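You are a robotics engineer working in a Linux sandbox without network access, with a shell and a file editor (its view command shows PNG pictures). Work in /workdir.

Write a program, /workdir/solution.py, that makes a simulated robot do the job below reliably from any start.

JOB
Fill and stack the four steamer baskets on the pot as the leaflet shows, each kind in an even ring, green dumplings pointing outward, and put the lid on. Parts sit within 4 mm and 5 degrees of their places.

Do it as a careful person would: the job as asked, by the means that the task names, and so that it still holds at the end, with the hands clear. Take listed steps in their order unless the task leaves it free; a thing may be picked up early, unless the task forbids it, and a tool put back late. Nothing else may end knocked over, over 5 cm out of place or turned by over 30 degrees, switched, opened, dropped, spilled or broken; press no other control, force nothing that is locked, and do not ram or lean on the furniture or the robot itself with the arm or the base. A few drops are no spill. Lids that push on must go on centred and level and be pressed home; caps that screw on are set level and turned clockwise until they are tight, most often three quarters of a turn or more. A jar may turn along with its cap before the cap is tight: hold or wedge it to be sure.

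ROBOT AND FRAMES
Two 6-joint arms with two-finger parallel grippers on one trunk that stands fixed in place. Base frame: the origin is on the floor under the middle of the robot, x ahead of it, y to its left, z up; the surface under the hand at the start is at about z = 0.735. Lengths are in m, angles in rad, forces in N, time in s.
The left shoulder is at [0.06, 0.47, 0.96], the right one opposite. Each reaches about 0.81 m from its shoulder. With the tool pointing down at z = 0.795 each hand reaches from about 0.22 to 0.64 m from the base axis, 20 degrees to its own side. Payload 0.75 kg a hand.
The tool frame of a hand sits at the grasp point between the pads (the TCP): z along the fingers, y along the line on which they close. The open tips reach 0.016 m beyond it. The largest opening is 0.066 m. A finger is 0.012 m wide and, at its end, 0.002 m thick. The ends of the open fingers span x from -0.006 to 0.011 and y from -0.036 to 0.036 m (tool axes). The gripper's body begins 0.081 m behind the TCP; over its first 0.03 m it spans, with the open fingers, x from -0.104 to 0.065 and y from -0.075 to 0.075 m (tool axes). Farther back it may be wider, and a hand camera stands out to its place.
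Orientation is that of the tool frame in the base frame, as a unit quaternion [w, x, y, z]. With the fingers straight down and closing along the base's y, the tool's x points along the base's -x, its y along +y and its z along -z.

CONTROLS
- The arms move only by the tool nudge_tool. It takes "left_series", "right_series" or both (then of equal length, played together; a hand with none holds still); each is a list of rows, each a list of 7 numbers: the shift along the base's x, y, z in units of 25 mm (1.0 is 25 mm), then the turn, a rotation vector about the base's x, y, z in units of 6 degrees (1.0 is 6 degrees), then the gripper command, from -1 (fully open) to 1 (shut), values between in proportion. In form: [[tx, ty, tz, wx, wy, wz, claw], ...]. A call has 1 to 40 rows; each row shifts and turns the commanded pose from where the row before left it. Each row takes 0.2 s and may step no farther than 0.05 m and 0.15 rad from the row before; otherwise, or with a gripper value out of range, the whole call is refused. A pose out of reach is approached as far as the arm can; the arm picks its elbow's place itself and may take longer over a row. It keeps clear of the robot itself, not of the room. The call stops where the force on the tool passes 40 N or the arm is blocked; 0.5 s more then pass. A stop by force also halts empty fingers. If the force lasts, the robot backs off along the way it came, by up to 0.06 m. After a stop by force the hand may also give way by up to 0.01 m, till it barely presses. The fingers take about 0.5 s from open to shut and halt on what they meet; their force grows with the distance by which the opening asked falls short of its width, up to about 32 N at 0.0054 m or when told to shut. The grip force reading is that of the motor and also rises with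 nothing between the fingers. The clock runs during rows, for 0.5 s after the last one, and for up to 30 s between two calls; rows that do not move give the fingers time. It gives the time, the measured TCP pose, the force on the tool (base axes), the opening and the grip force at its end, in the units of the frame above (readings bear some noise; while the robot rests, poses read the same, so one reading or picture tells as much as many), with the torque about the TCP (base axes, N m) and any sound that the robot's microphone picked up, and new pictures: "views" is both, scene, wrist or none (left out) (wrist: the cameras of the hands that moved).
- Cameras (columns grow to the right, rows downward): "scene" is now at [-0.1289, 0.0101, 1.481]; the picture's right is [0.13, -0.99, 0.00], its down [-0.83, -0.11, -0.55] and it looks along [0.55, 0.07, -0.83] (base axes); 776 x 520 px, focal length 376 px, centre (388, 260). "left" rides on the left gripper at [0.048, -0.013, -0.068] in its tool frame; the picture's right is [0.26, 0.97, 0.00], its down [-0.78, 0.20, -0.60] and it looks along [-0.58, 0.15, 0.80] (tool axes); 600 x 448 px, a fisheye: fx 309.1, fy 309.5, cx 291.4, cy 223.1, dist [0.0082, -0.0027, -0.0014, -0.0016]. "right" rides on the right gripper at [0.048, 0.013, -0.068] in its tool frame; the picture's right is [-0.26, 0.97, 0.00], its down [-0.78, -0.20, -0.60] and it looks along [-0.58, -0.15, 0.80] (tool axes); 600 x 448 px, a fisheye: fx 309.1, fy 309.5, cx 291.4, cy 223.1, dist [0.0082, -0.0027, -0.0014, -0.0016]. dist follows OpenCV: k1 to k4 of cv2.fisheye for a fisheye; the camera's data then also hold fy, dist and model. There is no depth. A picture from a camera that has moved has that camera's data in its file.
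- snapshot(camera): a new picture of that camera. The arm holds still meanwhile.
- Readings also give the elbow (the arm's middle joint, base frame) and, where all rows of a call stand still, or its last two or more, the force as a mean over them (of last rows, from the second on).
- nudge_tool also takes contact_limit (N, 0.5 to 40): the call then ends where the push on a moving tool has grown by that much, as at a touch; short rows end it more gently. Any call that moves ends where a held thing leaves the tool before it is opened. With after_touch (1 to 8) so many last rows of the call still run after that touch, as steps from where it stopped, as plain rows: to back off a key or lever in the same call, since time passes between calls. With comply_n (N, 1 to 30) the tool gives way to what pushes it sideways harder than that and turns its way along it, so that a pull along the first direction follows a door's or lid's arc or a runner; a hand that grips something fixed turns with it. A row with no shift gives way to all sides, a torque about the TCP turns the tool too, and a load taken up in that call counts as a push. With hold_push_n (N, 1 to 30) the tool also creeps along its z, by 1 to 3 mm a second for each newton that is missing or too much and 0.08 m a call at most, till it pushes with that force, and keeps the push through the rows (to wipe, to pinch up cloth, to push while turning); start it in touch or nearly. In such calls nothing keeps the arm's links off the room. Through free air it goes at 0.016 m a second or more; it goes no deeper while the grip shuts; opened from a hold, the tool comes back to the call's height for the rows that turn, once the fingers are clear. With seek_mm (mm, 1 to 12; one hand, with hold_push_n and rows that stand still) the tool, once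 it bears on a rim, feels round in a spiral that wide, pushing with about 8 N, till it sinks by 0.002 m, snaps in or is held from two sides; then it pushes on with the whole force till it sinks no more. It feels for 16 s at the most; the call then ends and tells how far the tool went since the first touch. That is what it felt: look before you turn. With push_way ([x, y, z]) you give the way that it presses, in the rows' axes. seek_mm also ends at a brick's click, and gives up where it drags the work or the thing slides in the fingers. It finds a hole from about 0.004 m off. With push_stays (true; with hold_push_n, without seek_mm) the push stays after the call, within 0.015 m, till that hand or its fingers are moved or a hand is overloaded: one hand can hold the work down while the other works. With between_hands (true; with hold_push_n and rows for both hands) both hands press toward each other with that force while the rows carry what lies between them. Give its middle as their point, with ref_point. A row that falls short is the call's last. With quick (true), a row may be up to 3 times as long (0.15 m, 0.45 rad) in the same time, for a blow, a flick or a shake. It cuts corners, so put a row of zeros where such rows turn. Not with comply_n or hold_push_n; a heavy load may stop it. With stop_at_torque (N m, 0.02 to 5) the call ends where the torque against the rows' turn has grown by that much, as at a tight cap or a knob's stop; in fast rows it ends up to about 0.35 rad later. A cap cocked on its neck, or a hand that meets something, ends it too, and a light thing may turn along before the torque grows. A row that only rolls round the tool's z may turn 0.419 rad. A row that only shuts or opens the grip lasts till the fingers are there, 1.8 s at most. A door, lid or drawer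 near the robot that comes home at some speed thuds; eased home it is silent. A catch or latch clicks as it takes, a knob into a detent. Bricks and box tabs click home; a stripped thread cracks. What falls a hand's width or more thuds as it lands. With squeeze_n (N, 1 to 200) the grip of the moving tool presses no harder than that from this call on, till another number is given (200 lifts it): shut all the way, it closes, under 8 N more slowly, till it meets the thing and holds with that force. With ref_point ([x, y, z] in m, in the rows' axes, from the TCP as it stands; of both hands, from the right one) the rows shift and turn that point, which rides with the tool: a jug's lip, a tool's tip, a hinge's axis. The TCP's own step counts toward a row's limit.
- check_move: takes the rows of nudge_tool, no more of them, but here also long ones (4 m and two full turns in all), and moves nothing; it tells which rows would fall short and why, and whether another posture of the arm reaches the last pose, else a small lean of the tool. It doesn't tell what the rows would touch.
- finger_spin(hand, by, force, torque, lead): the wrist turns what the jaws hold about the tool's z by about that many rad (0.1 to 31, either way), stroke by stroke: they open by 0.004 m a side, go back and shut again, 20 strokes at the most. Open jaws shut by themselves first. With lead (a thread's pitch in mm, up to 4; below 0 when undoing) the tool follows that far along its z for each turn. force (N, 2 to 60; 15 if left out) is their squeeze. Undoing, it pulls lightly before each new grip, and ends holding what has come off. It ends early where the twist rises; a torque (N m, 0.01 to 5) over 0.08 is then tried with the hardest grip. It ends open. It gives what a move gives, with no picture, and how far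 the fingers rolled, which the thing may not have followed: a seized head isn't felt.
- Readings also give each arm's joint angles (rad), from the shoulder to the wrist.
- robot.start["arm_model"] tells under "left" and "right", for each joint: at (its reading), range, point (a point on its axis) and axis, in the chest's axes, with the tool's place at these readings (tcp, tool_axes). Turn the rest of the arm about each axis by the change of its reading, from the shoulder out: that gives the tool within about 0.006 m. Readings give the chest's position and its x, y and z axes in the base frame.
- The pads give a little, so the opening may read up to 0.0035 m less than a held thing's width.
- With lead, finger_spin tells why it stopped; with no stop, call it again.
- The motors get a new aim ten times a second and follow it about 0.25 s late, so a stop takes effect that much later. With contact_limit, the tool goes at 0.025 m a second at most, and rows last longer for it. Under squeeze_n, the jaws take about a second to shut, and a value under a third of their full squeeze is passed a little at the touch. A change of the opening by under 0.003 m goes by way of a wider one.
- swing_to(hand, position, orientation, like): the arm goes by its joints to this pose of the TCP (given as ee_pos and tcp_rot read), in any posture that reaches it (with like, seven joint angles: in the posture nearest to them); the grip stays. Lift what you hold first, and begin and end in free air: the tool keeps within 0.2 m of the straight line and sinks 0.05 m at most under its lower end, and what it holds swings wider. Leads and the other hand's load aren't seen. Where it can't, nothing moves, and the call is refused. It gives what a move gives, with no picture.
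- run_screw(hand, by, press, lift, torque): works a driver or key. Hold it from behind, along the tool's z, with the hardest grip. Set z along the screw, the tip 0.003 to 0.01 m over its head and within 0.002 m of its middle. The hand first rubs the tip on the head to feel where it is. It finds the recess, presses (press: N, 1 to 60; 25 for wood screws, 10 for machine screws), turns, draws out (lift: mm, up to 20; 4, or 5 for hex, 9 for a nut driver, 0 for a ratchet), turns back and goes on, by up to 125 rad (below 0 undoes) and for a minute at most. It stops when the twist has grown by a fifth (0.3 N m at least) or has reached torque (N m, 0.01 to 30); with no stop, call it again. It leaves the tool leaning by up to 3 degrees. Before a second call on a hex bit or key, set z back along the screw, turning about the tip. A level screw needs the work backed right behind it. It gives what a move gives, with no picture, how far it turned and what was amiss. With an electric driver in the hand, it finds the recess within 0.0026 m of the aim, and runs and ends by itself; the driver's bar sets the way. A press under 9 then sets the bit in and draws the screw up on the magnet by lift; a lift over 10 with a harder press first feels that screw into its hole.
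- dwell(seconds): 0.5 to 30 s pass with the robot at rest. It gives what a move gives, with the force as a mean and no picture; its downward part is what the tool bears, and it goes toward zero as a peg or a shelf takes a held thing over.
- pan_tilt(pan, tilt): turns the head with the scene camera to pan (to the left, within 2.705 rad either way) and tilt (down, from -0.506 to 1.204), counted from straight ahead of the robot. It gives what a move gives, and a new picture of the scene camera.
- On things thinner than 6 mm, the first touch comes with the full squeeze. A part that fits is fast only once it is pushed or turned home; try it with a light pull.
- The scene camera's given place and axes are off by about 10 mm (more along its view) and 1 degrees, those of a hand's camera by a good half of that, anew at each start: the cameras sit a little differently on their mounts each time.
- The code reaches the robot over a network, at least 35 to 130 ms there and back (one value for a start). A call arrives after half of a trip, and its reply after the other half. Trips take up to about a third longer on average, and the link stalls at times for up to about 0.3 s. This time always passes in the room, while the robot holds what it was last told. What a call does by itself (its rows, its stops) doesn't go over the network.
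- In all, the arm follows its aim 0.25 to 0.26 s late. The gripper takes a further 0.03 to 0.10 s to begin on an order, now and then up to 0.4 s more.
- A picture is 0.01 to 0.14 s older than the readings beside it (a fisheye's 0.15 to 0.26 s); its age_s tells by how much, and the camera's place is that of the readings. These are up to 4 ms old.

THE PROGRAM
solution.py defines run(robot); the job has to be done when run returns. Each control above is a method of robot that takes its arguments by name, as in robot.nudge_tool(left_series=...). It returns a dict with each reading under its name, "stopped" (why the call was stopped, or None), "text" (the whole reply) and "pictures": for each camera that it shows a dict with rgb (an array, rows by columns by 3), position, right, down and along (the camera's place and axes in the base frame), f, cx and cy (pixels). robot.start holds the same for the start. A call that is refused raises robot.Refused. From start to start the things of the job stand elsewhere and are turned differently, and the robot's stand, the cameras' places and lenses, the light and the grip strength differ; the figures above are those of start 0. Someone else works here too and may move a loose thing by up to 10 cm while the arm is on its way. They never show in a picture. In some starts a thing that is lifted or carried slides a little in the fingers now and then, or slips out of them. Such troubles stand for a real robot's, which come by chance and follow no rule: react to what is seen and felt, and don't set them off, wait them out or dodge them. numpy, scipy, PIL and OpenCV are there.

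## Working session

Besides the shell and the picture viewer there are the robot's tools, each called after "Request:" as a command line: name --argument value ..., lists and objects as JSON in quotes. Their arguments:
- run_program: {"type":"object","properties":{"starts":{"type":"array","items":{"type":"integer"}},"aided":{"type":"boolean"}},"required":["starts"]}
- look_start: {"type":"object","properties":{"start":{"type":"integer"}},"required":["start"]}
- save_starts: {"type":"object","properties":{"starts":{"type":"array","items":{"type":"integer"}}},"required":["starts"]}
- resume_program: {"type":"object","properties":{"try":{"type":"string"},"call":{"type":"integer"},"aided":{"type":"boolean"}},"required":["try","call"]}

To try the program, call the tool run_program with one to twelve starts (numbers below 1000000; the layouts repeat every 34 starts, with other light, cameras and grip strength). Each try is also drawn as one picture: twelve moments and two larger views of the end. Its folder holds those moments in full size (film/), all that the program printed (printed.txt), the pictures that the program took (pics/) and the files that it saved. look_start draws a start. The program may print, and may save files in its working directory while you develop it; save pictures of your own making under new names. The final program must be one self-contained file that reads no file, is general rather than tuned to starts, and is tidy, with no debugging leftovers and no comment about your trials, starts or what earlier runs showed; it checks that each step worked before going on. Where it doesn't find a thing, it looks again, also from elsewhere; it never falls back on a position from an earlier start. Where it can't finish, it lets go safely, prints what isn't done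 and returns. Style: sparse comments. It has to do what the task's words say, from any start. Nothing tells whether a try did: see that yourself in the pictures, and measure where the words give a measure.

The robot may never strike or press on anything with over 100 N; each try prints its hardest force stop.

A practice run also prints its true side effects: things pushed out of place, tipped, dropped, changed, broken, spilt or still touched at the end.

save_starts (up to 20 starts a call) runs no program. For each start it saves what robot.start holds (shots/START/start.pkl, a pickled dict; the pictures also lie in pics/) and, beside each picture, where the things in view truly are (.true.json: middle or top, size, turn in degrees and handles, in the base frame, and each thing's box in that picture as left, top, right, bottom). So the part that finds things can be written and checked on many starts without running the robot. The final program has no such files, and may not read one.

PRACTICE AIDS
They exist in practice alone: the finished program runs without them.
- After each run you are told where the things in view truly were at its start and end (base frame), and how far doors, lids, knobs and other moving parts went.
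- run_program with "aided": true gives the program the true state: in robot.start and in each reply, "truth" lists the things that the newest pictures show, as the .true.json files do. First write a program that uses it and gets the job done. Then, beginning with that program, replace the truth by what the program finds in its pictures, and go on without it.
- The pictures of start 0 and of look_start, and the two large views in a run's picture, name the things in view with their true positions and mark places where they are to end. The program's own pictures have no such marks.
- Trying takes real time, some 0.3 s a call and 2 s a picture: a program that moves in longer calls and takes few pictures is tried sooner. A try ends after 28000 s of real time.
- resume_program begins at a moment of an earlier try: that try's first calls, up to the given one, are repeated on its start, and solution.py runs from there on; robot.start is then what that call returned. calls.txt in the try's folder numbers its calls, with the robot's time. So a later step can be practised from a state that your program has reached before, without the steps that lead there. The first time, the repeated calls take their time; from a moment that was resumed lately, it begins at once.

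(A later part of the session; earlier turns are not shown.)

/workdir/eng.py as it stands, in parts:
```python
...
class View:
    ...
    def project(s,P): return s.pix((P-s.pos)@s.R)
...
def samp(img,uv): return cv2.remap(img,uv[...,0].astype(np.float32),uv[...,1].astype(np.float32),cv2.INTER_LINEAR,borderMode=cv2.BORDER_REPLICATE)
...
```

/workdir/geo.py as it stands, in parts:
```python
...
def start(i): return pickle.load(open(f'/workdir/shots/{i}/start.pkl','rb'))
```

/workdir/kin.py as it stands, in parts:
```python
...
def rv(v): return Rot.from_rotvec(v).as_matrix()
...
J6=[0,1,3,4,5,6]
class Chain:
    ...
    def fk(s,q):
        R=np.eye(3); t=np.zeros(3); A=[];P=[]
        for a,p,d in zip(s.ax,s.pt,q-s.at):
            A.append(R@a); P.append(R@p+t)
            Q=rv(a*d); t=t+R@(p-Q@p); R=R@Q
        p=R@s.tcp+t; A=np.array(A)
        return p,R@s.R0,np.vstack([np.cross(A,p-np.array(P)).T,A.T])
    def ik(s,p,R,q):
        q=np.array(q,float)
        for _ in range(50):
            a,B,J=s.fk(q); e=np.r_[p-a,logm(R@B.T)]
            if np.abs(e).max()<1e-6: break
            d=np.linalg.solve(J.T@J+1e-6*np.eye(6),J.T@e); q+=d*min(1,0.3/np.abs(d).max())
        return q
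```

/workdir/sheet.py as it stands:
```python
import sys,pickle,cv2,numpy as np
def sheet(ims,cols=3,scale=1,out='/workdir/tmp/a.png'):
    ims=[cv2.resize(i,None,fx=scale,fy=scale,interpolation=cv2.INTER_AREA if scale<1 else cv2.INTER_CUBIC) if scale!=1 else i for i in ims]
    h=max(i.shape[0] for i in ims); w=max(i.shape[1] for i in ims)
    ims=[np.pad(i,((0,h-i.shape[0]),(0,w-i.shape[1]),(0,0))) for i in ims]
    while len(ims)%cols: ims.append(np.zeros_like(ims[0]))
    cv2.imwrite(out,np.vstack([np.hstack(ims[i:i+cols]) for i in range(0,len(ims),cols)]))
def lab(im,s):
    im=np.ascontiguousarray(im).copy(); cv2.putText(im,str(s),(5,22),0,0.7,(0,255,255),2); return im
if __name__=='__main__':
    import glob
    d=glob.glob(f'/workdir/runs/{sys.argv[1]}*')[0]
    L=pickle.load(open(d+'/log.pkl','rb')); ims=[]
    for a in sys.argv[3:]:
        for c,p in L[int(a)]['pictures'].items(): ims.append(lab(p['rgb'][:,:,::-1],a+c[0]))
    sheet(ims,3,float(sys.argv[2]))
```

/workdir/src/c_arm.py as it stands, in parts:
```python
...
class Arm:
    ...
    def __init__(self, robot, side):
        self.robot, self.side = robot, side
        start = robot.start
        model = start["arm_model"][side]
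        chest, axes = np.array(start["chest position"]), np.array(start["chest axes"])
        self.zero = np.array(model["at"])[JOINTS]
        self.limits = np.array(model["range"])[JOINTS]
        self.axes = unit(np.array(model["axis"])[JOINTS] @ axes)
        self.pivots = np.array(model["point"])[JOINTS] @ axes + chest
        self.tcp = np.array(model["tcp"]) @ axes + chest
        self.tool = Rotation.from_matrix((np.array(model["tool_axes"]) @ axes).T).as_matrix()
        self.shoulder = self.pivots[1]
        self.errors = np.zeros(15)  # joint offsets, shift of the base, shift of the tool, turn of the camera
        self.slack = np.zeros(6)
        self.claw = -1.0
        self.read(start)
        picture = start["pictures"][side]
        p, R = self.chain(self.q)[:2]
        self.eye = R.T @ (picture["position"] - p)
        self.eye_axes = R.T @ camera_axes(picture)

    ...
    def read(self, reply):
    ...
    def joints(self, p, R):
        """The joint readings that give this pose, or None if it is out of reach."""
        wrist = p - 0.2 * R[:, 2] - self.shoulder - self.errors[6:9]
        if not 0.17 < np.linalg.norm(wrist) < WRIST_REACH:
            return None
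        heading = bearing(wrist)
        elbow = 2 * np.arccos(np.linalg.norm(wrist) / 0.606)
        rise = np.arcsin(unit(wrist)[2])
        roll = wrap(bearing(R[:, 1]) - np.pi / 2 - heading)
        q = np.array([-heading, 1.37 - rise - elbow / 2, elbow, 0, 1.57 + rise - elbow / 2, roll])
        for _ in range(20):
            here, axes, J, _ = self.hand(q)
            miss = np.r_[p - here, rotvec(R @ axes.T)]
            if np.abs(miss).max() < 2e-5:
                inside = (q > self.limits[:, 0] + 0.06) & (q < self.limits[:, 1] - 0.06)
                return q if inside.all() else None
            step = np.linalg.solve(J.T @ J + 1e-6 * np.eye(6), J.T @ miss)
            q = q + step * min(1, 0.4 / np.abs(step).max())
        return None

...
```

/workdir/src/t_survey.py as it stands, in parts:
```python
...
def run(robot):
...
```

```bash
cd /workdir; python3 - <<'E'
from geo import start
s=start(0); print(s['arm_model']['right']['axis'],s['arm_model']['right']['at'])
import re
t=open('src/c_arm.py').read()
t=t.replace("""        q = np.array([-heading, 1.37 - rise - elbow / 2, elbow, 0, 1.57 + rise - elbow / 2, roll])
""","""        q = np.array([heading, 1.37 - rise - elbow / 2, elbow, 0, 1.57 + rise - elbow / 2, roll])
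        q[[0, 5]] *= np.sign(self.axes[[0, 5], 2])
""")
open('src/c_arm.py','w').write(t)
E
cat src/a_geom.py src/c_arm.py src/t_survey.py > solution.py
cat > fake.py <<'E'
import sys,os; sys.path.insert(0,'/workdir')
from geo import start
from kin import *
import solution as S
class F:
    def __init__(s,i):
        s.start=start(i); s.o=dict(s.start); s.ch={a:Chain(s.start,a) for a in ('left','right')}; s.t=0
        s.q={a:np.array(s.start[a+'_joint angles'])[J6] for a in s.ch}
    def nudge_tool(s,**k):
        for a in s.ch:
            rows=k.get(a+'_series')
            if not rows: continue
            assert len(rows)<=40
            p,R,_=s.ch[a].fk(s.q[a])
            for r in np.array(rows):
                assert np.linalg.norm(r[:3])*.025<=.05 and np.linalg.norm(r[3:6])*np.radians(6)<=.15
                p=p+r[:3]*.025; R=rv(r[3:6]*np.radians(6))@R; s.q[a]=s.ch[a].ik(p,R,s.q[a]); assert np.abs(s.q[a]).max()<3.05; s.t+=.2
            s.o[a+'_joint angles']=np.insert(s.q[a],2,0); s.o[a+'_ee_pos']=p
        s.t+=.5
        return dict(s.o,stopped=None)
    def snapshot(s,**k): return s.o
    pan_tilt=snapshot
os.chdir('tmp'); f=F(0); S.run(f); print(f.t)
E
python3 fake.py
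```

```text
[[0.0, 0.0, 1.0], [-0.636, 0.7717, 0.0], [0.0, 0.0, 0.0], [-0.636, 0.7717, 0.0], [0.7716, 0.636, 0.0084], [-0.636, 0.7717, -0.0004], [-0.0107, -0.0093, -0.9999]] [0.68941, 0.04485, 0.0, 1.51756, -0.00035, 1.59331, 0.68661]
stops 0 err [2.9 1.9 5. ] [0.45 0.57 0.28]
57.50000000000024
```

Request:
run_program --starts '[0,4,9,16,20,24,27]' --aided true

```text
start 0: the program ran to its end; ended at 60 s after 28 calls; force stops 0; side effects: none; picture: runs/010_start0/film.png
truly, at the start (base frame, m): steamer pot middle [0.542, 0.025, 0.784], turned -90.0 degrees; bamboo steamer basket middle [0.378, 0.387, 0.774], turned -90.0 degrees; frozen white bun middle [0.31, -0.122, 0.763], turned -3.0 degrees; frozen white bun middle [0.34, -0.215, 0.763], turned -9.0 degrees; frozen white bun middle [0.318, -0.324, 0.763], turned -83.0 degrees; bamboo steamer basket middle [0.378, 0.207, 0.774], turned -53.0 degrees; frozen yellow corn cone middle [0.395, -0.153, 0.764], turned -81.0 degrees; frozen yellow corn cone middle [0.42, -0.215, 0.764], turned -2.0 degrees; frozen yellow corn cone middle [0.42, -0.295, 0.764], turned -9.0 degrees; frozen yellow corn cone middle [0.42, -0.375, 0.764], turned -3.0 degrees; bamboo steamer basket middle [0.604, 0.42, 0.774], turned -166.0 degrees; frozen green dumpling middle [0.5, -0.135, 0.761], turned 8.0 degrees; frozen green dumpling middle [0.489, -0.206, 0.761], turned -126.0 degrees; frozen green dumpling middle [0.309, -0.383, 0.761], turned -13.0 degrees; frozen green dumpling middle [0.488, -0.368, 0.761], turned 101.0 degrees; bamboo steamer basket middle [0.556, 0.207, 0.774], turned 21.0 degrees
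truly, at the end (base frame, m): steamer pot middle [0.542, 0.025, 0.784], turned -90.0 degrees; bamboo steamer basket middle [0.378, 0.387, 0.774], turned -90.0 degrees; frozen white bun middle [0.31, -0.122, 0.763], turned -3.0 degrees; frozen white bun middle [0.34, -0.215, 0.763], turned -9.0 degrees; frozen white bun middle [0.318, -0.324, 0.763], turned -83.0 degrees; bamboo steamer basket middle [0.378, 0.207, 0.774], turned -53.0 degrees; frozen yellow corn cone middle [0.395, -0.153, 0.764], turned -81.0 degrees; frozen yellow corn cone middle [0.42, -0.215, 0.764], turned -2.0 degrees; frozen yellow corn cone middle [0.42, -0.295, 0.764], turned -9.0 degrees; frozen yellow corn cone middle [0.42, -0.375, 0.764], turned -3.0 degrees; bamboo steamer basket middle [0.604, 0.42, 0.774], turned -166.0 degrees; frozen green dumpling middle [0.5, -0.135, 0.761], turned 8.0 degrees; frozen green dumpling middle [0.489, -0.206, 0.761], turned -126.0 degrees; frozen green dumpling middle [0.309, -0.383, 0.761], turned -13.0 degrees; frozen green dumpling middle [0.488, -0.368, 0.761], turned 101.0 degrees; bamboo steamer basket middle [0.556, 0.207, 0.774], turned 21.0 degrees
stops 0 err [1.5 1.  3.4] [1.17 1.31 0.17]

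start 4: the program ran to its end; ended at 61 s after 28 calls; force stops 0; side effects: none; picture: runs/010_start4/film.png
truly, at the start (base frame, m): steamer pot middle [0.594, 0.078, 0.784], turned -90.0 degrees; bamboo steamer basket middle [0.428, 0.439, 0.774], turned -90.0 degrees; frozen white bun middle [0.393, -0.083, 0.763], turned 0.0 degrees; frozen white bun middle [0.409, -0.331, 0.763], turned 79.0 degrees; frozen white bun middle [0.393, -0.243, 0.763], turned -5.0 degrees; bamboo steamer basket middle [0.429, 0.259, 0.774], turned -53.0 degrees; frozen yellow corn cone middle [0.363, -0.152, 0.764], turned -41.0 degrees; frozen yellow corn cone middle [0.473, -0.163, 0.764], turned -2.0 degrees; frozen yellow corn cone middle [0.473, -0.243, 0.764], turned -9.0 degrees; frozen yellow corn cone middle [0.474, -0.323, 0.764], turned -2.0 degrees; bamboo steamer basket middle [0.606, 0.44, 0.774], turned -16.0 degrees; frozen green dumpling middle [0.583, -0.072, 0.761], turned 97.0 degrees; frozen green dumpling middle [0.547, -0.14, 0.761], turned -29.0 degrees; frozen green dumpling middle [0.559, -0.221, 0.761], turned 145.0 degrees; frozen green dumpling middle [0.554, -0.322, 0.761], turned -8.0 degrees; bamboo steamer basket middle [0.607, 0.26, 0.774], turned 21.0 degrees
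truly, at the end (base frame, m): steamer pot middle [0.594, 0.078, 0.784], turned -90.0 degrees; bamboo steamer basket middle [0.428, 0.439, 0.774], turned -90.0 degrees; frozen white bun middle [0.393, -0.083, 0.763], turned 0.0 degrees; frozen white bun middle [0.409, -0.331, 0.763], turned 79.0 degrees; frozen white bun middle [0.393, -0.243, 0.763], turned -5.0 degrees; bamboo steamer basket middle [0.429, 0.259, 0.774], turned -53.0 degrees; frozen yellow corn cone middle [0.363, -0.152, 0.764], turned -41.0 degrees; frozen yellow corn cone middle [0.473, -0.163, 0.764], turned -2.0 degrees; frozen yellow corn cone middle [0.473, -0.243, 0.764], turned -9.0 degrees; frozen yellow corn cone middle [0.474, -0.323, 0.764], turned -2.0 degrees; bamboo steamer basket middle [0.606, 0.44, 0.774], turned -16.0 degrees; frozen green dumpling middle [0.583, -0.072, 0.761], turned 97.0 degrees; frozen green dumpling middle [0.547, -0.14, 0.761], turned -29.0 degrees; frozen green dumpling middle [0.559, -0.221, 0.761], turned 145.0 degrees; frozen green dumpling middle [0.554, -0.322, 0.761], turned -8.0 degrees; bamboo steamer basket middle [0.607, 0.26, 0.774], turned 21.0 degrees
stops 0 err [2.2 2.  4.4] [1.08 1.25 0.18]

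start 9: the program ran to its end; ended at 63 s after 28 calls; force stops 0; side effects: none; picture: runs/010_start9/film.png
truly, at the start (base frame, m): steamer pot middle [0.542, 0.125, 0.784], turned -90.0 degrees; bamboo steamer basket middle [0.358, 0.588, 0.773], turned -37.0 degrees; frozen white bun middle [0.296, -0.032, 0.763], turned 101.0 degrees; frozen white bun middle [0.312, -0.118, 0.763], turned 110.0 degrees; frozen white bun middle [0.34, -0.195, 0.763], turned -5.0 degrees; bamboo steamer basket middle [0.378, 0.307, 0.774], turned -53.0 degrees; frozen yellow corn cone middle [0.376, -0.013, 0.764], turned -36.0 degrees; frozen yellow corn cone middle [0.42, -0.115, 0.764], turned -3.0 degrees; frozen yellow corn cone middle [0.42, -0.195, 0.764], turned -9.0 degrees; frozen yellow corn cone middle [0.42, -0.275, 0.764], turned -3.0 degrees; bamboo steamer basket middle [0.621, 0.549, 0.774], turned 116.0 degrees; frozen green dumpling middle [0.477, -0.08, 0.761], turned -102.0 degrees; frozen green dumpling middle [0.303, -0.29, 0.761], turned 98.0 degrees; frozen green dumpling middle [0.586, -0.113, 0.761], turned -62.0 degrees; frozen green dumpling middle [0.51, -0.237, 0.761], turned 77.0 degrees; bamboo steamer basket middle [0.556, 0.307, 0.774], turned 21.0 degrees
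truly, at the end (base frame, m): steamer pot middle [0.542, 0.125, 0.784], turned -90.0 degrees; bamboo steamer basket middle [0.358, 0.588, 0.773], turned -37.0 degrees; frozen white bun middle [0.296, -0.032, 0.763], turned 101.0 degrees; frozen white bun middle [0.312, -0.118, 0.763], turned 110.0 degrees; frozen white bun middle [0.34, -0.195, 0.763], turned -5.0 degrees; bamboo steamer basket middle [0.378, 0.307, 0.774], turned -53.0 degrees; frozen yellow corn cone middle [0.376, -0.013, 0.764], turned -36.0 degrees; frozen yellow corn cone middle [0.42, -0.115, 0.764], turned -3.0 degrees; frozen yellow corn cone middle [0.42, -0.195, 0.764], turned -9.0 degrees; frozen yellow corn cone middle [0.42, -0.275, 0.764], turned -3.0 degrees; bamboo steamer basket middle [0.621, 0.549, 0.774], turned 116.0 degrees; frozen green dumpling middle [0.477, -0.08, 0.761], turned -102.0 degrees; frozen green dumpling middle [0.303, -0.29, 0.761], turned 98.0 degrees; frozen green dumpling middle [0.586, -0.113, 0.761], turned -62.0 degrees; frozen green dumpling middle [0.51, -0.237, 0.761], turned 77.0 degrees; bamboo steamer basket middle [0.556, 0.307, 0.774], turned 21.0 degrees
stops 0 err [1.9 1.  2.8] [1.33 1.35 0.27]

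start 16: the program ran to its end; ended at 62 s after 28 calls; force stops 0; side effects: none; picture: runs/010_start16/film.png
truly, at the start (base frame, m): steamer pot middle [0.542, 0.025, 0.784], turned -90.0 degrees; bamboo steamer basket middle [0.343, 0.458, 0.774], turned -16.0 degrees; frozen white bun middle [0.302, -0.123, 0.763], turned -172.0 degrees; frozen white bun middle [0.313, -0.2, 0.763], turned 83.0 degrees; frozen white bun middle [0.34, -0.295, 0.763], turned -5.0 degrees; bamboo steamer basket middle [0.378, 0.207, 0.774], turned -53.0 degrees; frozen yellow corn cone middle [0.404, -0.153, 0.764], turned -162.0 degrees; frozen yellow corn cone middle [0.42, -0.215, 0.764], turned -2.0 degrees; frozen yellow corn cone middle [0.42, -0.295, 0.764], turned -9.0 degrees; frozen yellow corn cone middle [0.42, -0.375, 0.764], turned -3.0 degrees; bamboo steamer basket middle [0.634, 0.435, 0.774], turned -2.0 degrees; frozen green dumpling middle [0.5, -0.135, 0.761], turned 8.0 degrees; frozen green dumpling middle [0.518, -0.197, 0.761], turned -116.0 degrees; frozen green dumpling middle [0.34, -0.366, 0.761], turned -104.0 degrees; frozen green dumpling middle [0.5, -0.332, 0.761], turned -75.0 degrees; bamboo steamer basket middle [0.556, 0.207, 0.774], turned 21.0 degrees
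truly, at the end (base frame, m): steamer pot middle [0.542, 0.025, 0.784], turned -90.0 degrees; bamboo steamer basket middle [0.343, 0.458, 0.774], turned -16.0 degrees; frozen white bun middle [0.302, -0.123, 0.763], turned -172.0 degrees; frozen white bun middle [0.313, -0.2, 0.763], turned 83.0 degrees; frozen white bun middle [0.34, -0.295, 0.763], turned -5.0 degrees; bamboo steamer basket middle [0.378, 0.207, 0.774], turned -53.0 degrees; frozen yellow corn cone middle [0.404, -0.153, 0.764], turned -162.0 degrees; frozen yellow corn cone middle [0.42, -0.215, 0.764], turned -2.0 degrees; frozen yellow corn cone middle [0.42, -0.295, 0.764], turned -9.0 degrees; frozen yellow corn cone middle [0.42, -0.375, 0.764], turned -3.0 degrees; bamboo steamer basket middle [0.634, 0.435, 0.774], turned -2.0 degrees; frozen green dumpling middle [0.5, -0.135, 0.761], turned 8.0 degrees; frozen green dumpling middle [0.518, -0.197, 0.761], turned -116.0 degrees; frozen green dumpling middle [0.34, -0.366, 0.761], turned -104.0 degrees; frozen green dumpling middle [0.5, -0.332, 0.761], turned -75.0 degrees; bamboo steamer basket middle [0.556, 0.207, 0.774], turned 21.0 degrees
stops 0 err [2.  1.2 3. ] [1.27 1.26 0.26]

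start 20: the program ran to its end; ended at 62 s after 28 calls; force stops 0; side effects: none; picture: runs/010_start20/film.png
truly, at the start (base frame, m): steamer pot middle [0.592, 0.175, 0.784], turned -90.0 degrees; bamboo steamer basket middle [0.424, 0.578, 0.774], turned 4.0 degrees; frozen white bun middle [0.361, 0.034, 0.763], turned -31.0 degrees; frozen white bun middle [0.347, -0.222, 0.763], turned -50.0 degrees; frozen white bun middle [0.39, -0.145, 0.763], turned -5.0 degrees; bamboo steamer basket middle [0.428, 0.357, 0.774], turned -53.0 degrees; frozen yellow corn cone middle [0.47, 0.015, 0.764], turned 8.0 degrees; frozen yellow corn cone middle [0.47, -0.065, 0.764], turned -3.0 degrees; frozen yellow corn cone middle [0.47, -0.145, 0.764], turned -9.0 degrees; frozen yellow corn cone middle [0.47, -0.225, 0.764], turned -3.0 degrees; bamboo steamer basket middle [0.679, 0.578, 0.774], turned -89.0 degrees; frozen green dumpling middle [0.55, 0.015, 0.761], turned 8.0 degrees; frozen green dumpling middle [0.354, -0.089, 0.761], turned -170.0 degrees; frozen green dumpling middle [0.563, -0.163, 0.761], turned 180.0 degrees; frozen green dumpling middle [0.629, -0.002, 0.761], turned 42.0 degrees; bamboo steamer basket middle [0.606, 0.357, 0.774], turned 21.0 degrees
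truly, at the end (base frame, m): steamer pot middle [0.592, 0.175, 0.784], turned -90.0 degrees; bamboo steamer basket middle [0.424, 0.578, 0.774], turned 4.0 degrees; frozen white bun middle [0.361, 0.034, 0.763], turned -31.0 degrees; frozen white bun middle [0.347, -0.222, 0.763], turned -50.0 degrees; frozen white bun middle [0.39, -0.145, 0.763], turned -5.0 degrees; bamboo steamer basket middle [0.428, 0.357, 0.774], turned -53.0 degrees; frozen yellow corn cone middle [0.47, 0.015, 0.764], turned 8.0 degrees; frozen yellow corn cone middle [0.47, -0.065, 0.764], turned -3.0 degrees; frozen yellow corn cone middle [0.47, -0.145, 0.764], turned -9.0 degrees; frozen yellow corn cone middle [0.47, -0.225, 0.764], turned -3.0 degrees; bamboo steamer basket middle [0.679, 0.578, 0.774], turned -89.0 degrees; frozen green dumpling middle [0.55, 0.015, 0.761], turned 8.0 degrees; frozen green dumpling middle [0.354, -0.089, 0.761], turned -170.0 degrees; frozen green dumpling middle [0.563, -0.163, 0.761], turned 180.0 degrees; frozen green dumpling middle [0.629, -0.002, 0.761], turned 42.0 degrees; bamboo steamer basket middle [0.606, 0.357, 0.774], turned 21.0 degrees
stops 0 err [1.6 1.2 3.4] [1.19 1.32 0.24]

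start 24: the program ran to its end; ended at 61 s after 28 calls; force stops 0; side effects: none; picture: runs/010_start24/film.png
truly, at the start (base frame, m): steamer pot middle [0.541, 0.033, 0.784], turned -90.0 degrees; bamboo steamer basket middle [0.375, 0.394, 0.774], turned -90.0 degrees; frozen white bun middle [0.514, -0.387, 0.763], turned 145.0 degrees; frozen white bun middle [0.34, -0.208, 0.763], turned -8.0 degrees; frozen white bun middle [0.341, -0.288, 0.763], turned -5.0 degrees; bamboo steamer basket middle [0.376, 0.214, 0.774], turned -53.0 degrees; frozen yellow corn cone middle [0.42, -0.127, 0.764], turned 8.0 degrees; frozen yellow corn cone middle [0.42, -0.207, 0.764], turned -2.0 degrees; frozen yellow corn cone middle [0.421, -0.287, 0.764], turned -9.0 degrees; frozen yellow corn cone middle [0.421, -0.367, 0.764], turned -2.0 degrees; bamboo steamer basket middle [0.587, 0.464, 0.774], turned 55.0 degrees; frozen green dumpling middle [0.492, -0.117, 0.761], turned 32.0 degrees; frozen green dumpling middle [0.5, -0.207, 0.761], turned 6.0 degrees; frozen green dumpling middle [0.514, -0.305, 0.761], turned 103.0 degrees; frozen green dumpling middle [0.29, -0.35, 0.761], turned 149.0 degrees; bamboo steamer basket middle [0.658, 0.237, 0.774], turned 94.0 degrees
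truly, at the end (base frame, m): steamer pot middle [0.541, 0.033, 0.784], turned -90.0 degrees; bamboo steamer basket middle [0.375, 0.394, 0.774], turned -90.0 degrees; frozen white bun middle [0.514, -0.387, 0.763], turned 145.0 degrees; frozen white bun middle [0.34, -0.208, 0.763], turned -8.0 degrees; frozen white bun middle [0.341, -0.288, 0.763], turned -5.0 degrees; bamboo steamer basket middle [0.376, 0.214, 0.774], turned -53.0 degrees; frozen yellow corn cone middle [0.42, -0.127, 0.764], turned 8.0 degrees; frozen yellow corn cone middle [0.42, -0.207, 0.764], turned -2.0 degrees; frozen yellow corn cone middle [0.421, -0.287, 0.764], turned -9.0 degrees; frozen yellow corn cone middle [0.421, -0.367, 0.764], turned -2.0 degrees; bamboo steamer basket middle [0.587, 0.464, 0.774], turned 55.0 degrees; frozen green dumpling middle [0.492, -0.117, 0.761], turned 32.0 degrees; frozen green dumpling middle [0.5, -0.207, 0.761], turned 6.0 degrees; frozen green dumpling middle [0.514, -0.305, 0.761], turned 103.0 degrees; frozen green dumpling middle [0.29, -0.35, 0.761], turned 149.0 degrees; bamboo steamer basket middle [0.658, 0.237, 0.774], turned 94.0 degrees
stops 0 err [2.1 1.  3.8] [1.12 1.18 0.27]

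start 27: the program ran to its end; ended at 61 s after 28 calls; force stops 0; side effects: none; picture: runs/010_start27/film.png
truly, at the start (base frame, m): steamer pot middle [0.541, 0.145, 0.784], turned -90.0 degrees; bamboo steamer basket middle [0.357, 0.576, 0.774], turned -176.0 degrees; frozen white bun middle [0.326, -0.027, 0.763], turned -6.0 degrees; frozen white bun middle [0.338, -0.094, 0.763], turned -9.0 degrees; frozen white bun middle [0.338, -0.174, 0.763], turned -5.0 degrees; bamboo steamer basket middle [0.377, 0.328, 0.774], turned -53.0 degrees; frozen yellow corn cone middle [0.418, -0.014, 0.764], turned 7.0 degrees; frozen yellow corn cone middle [0.418, -0.094, 0.764], turned -3.0 degrees; frozen yellow corn cone middle [0.418, -0.174, 0.764], turned -9.0 degrees; frozen yellow corn cone middle [0.418, -0.254, 0.764], turned -3.0 degrees; bamboo steamer basket middle [0.537, 0.545, 0.774], turned 179.0 degrees; frozen green dumpling middle [0.483, -0.026, 0.761], turned -155.0 degrees; frozen green dumpling middle [0.498, -0.095, 0.761], turned 6.0 degrees; frozen green dumpling middle [0.502, -0.21, 0.761], turned 54.0 degrees; frozen green dumpling middle [0.348, -0.242, 0.761], turned 56.0 degrees; bamboo steamer basket middle [0.555, 0.327, 0.774], turned 21.0 degrees
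truly, at the end (base frame, m): steamer pot middle [0.541, 0.145, 0.784], turned -90.0 degrees; bamboo steamer basket middle [0.357, 0.576, 0.774], turned -176.0 degrees; frozen white bun middle [0.326, -0.027, 0.763], turned -6.0 degrees; frozen white bun middle [0.338, -0.094, 0.763], turned -9.0 degrees; frozen white bun middle [0.338, -0.174, 0.763], turned -5.0 degrees; bamboo steamer basket middle [0.377, 0.328, 0.774], turned -53.0 degrees; frozen yellow corn cone middle [0.418, -0.014, 0.764], turned 7.0 degrees; frozen yellow corn cone middle [0.418, -0.094, 0.764], turned -3.0 degrees; frozen yellow corn cone middle [0.418, -0.174, 0.764], turned -9.0 degrees; frozen yellow corn cone middle [0.418, -0.254, 0.764], turned -3.0 degrees; bamboo steamer basket middle [0.537, 0.545, 0.774], turned 179.0 degrees; frozen green dumpling middle [0.483, -0.026, 0.761], turned -155.0 degrees; frozen green dumpling middle [0.498, -0.095, 0.761], turned 6.0 degrees; frozen green dumpling middle [0.502, -0.21, 0.761], turned 54.0 degrees; frozen green dumpling middle [0.348, -0.242, 0.761], turned 56.0 degrees; bamboo steamer basket middle [0.555, 0.327, 0.774], turned 21.0 degrees
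stops 0 err [1.8 1.8 4.1] [1.11 1.26 0.44]
```

```bash
cd /workdir; python3 - <<'E'
from eng import *
ims=[];tops=[]
for s in (0,4,9,16,20,24,27):
    D=pickle.load(open(f'runs/010_start{s}/log.pkl','rb')); P=[l for l in D['log'] if 'pic' in l]
    v=View(P[0]['pic']); xs,ys=np.meshgrid(np.arange(0.8,0.22,-0.002),np.arange(0.72,-0.5,-0.002),indexing='ij')
    tops.append(lab(samp(v.rgb[:,:,::-1].copy(),v.project(np.stack([xs,ys,0*xs+0.762],-1))),s))
    if s==20: ims=[lab(l['pic']['rgb'][:,:,::-1],l['tag']) for l in P[1:]]
sheet(tops,3); sheet(ims,4,0.7,out='tmp/b.png')
E
```

```text
(no output)
```

View /workdir/tmp/a.png

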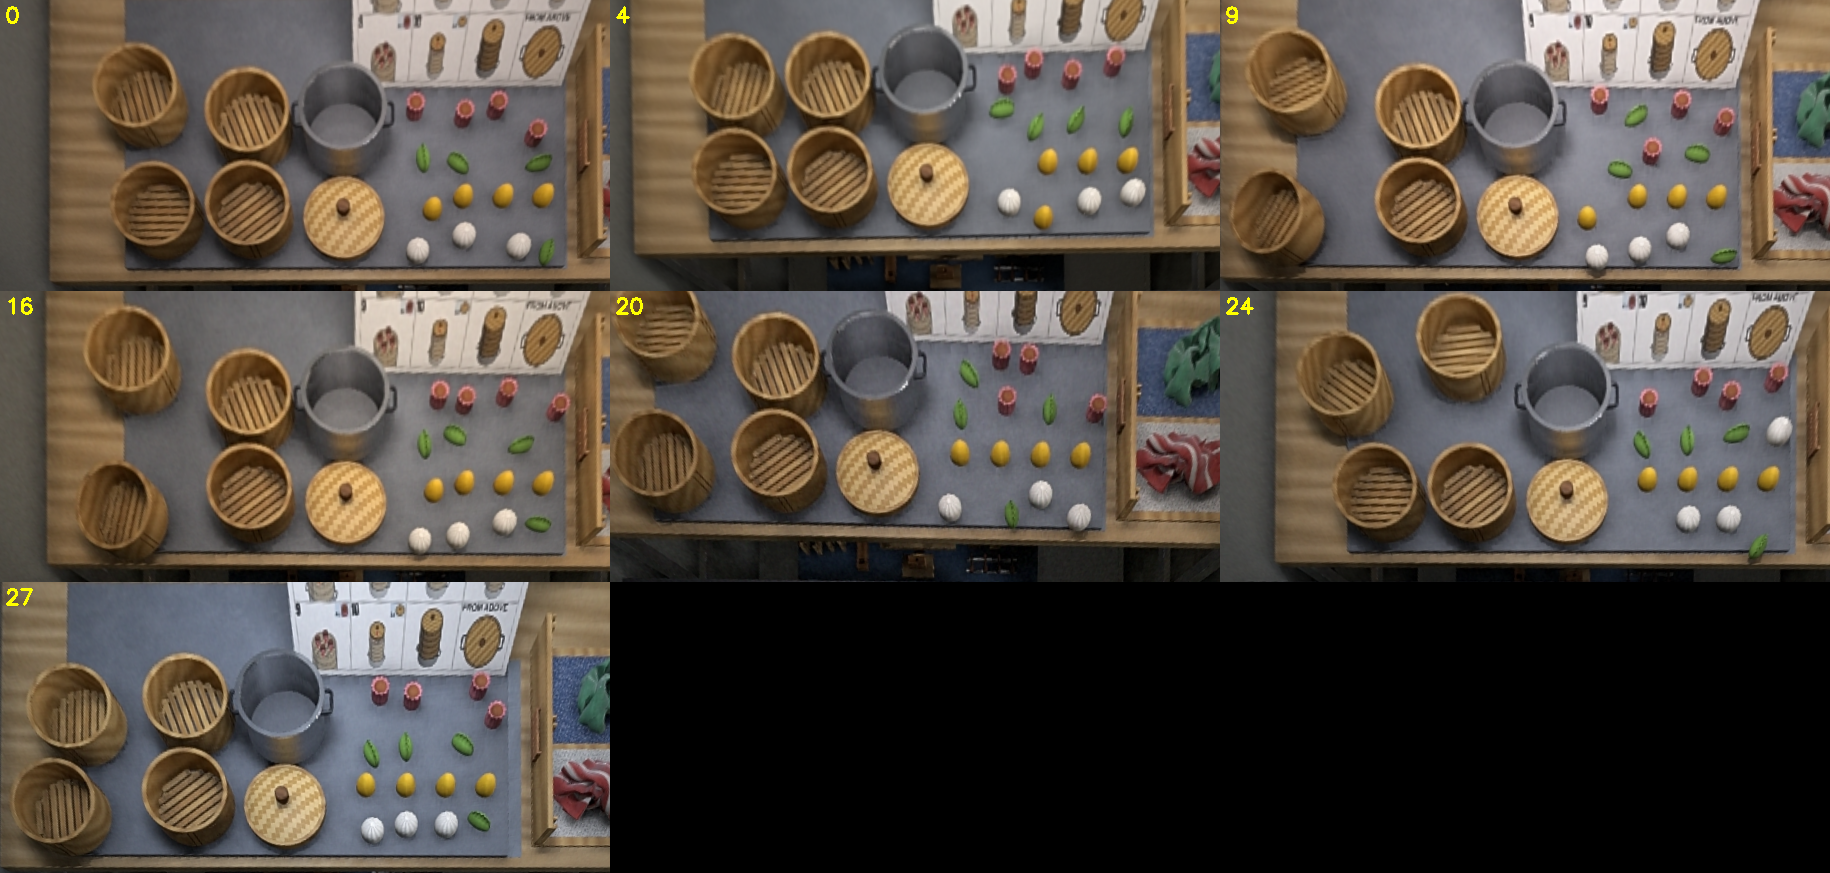

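View /workdir/tmp/b.png

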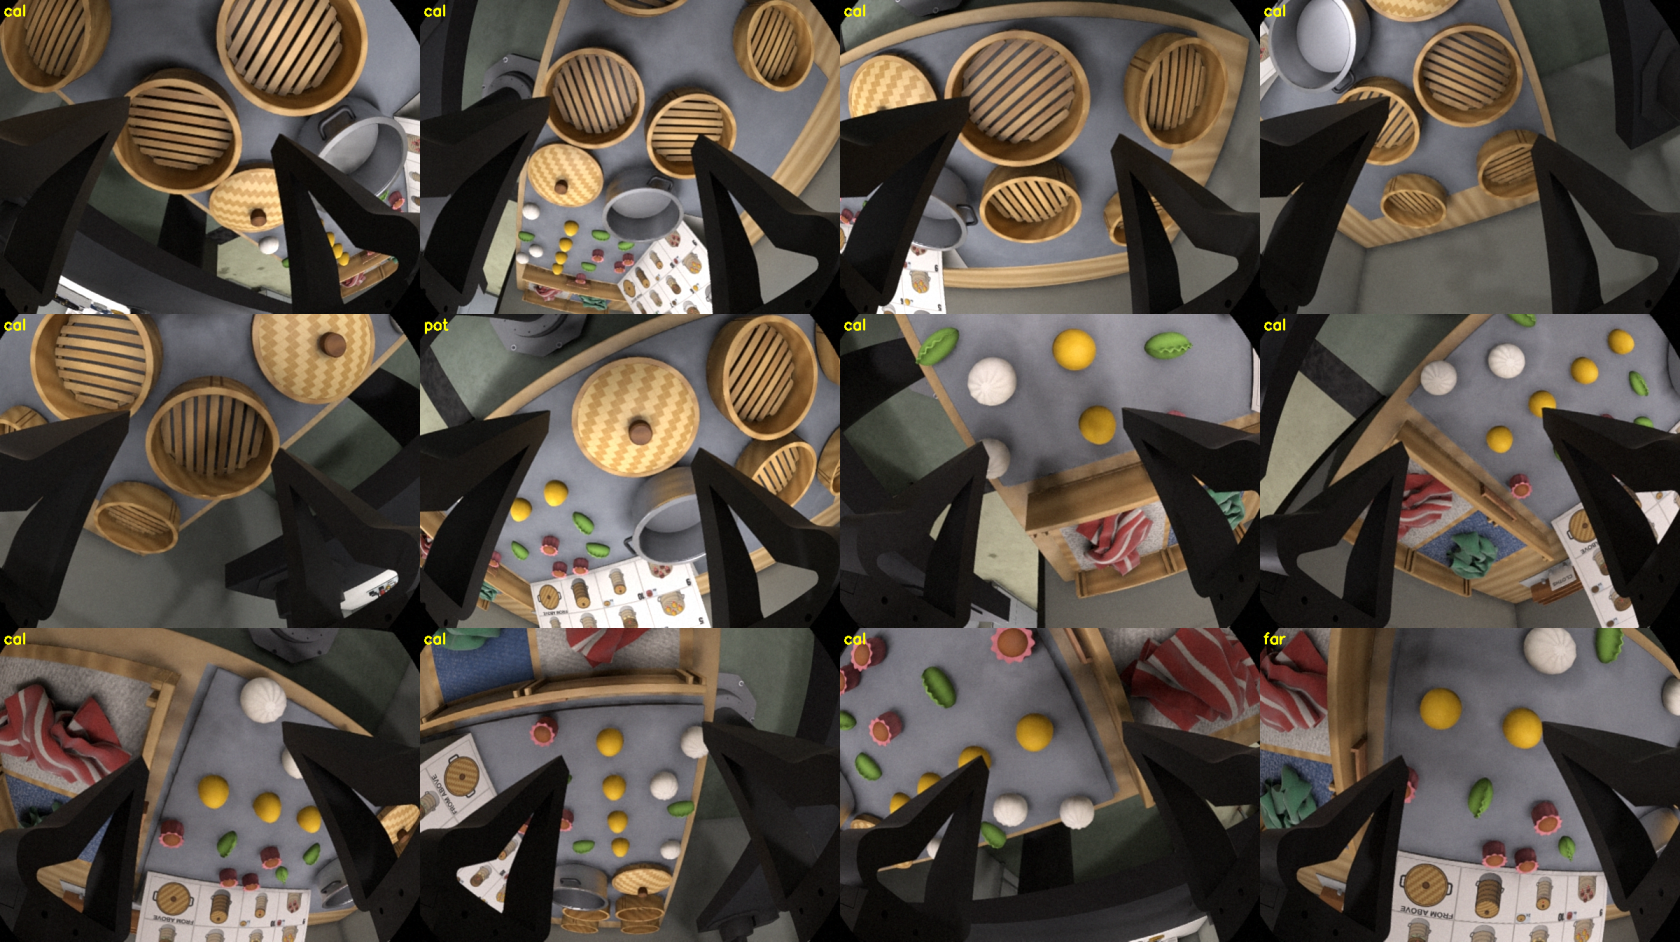

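```bash
cd /workdir; python3 - <<'E'
from eng import *
L=pickle.load(open('runs/005_start0/log.pkl','rb'))
sheet([lab(L[i]['pictures']['right']['rgb'][:,:,::-1],i) for i in (95,97,99,101,103,105)],3)
E
```

```text
(no output)
```

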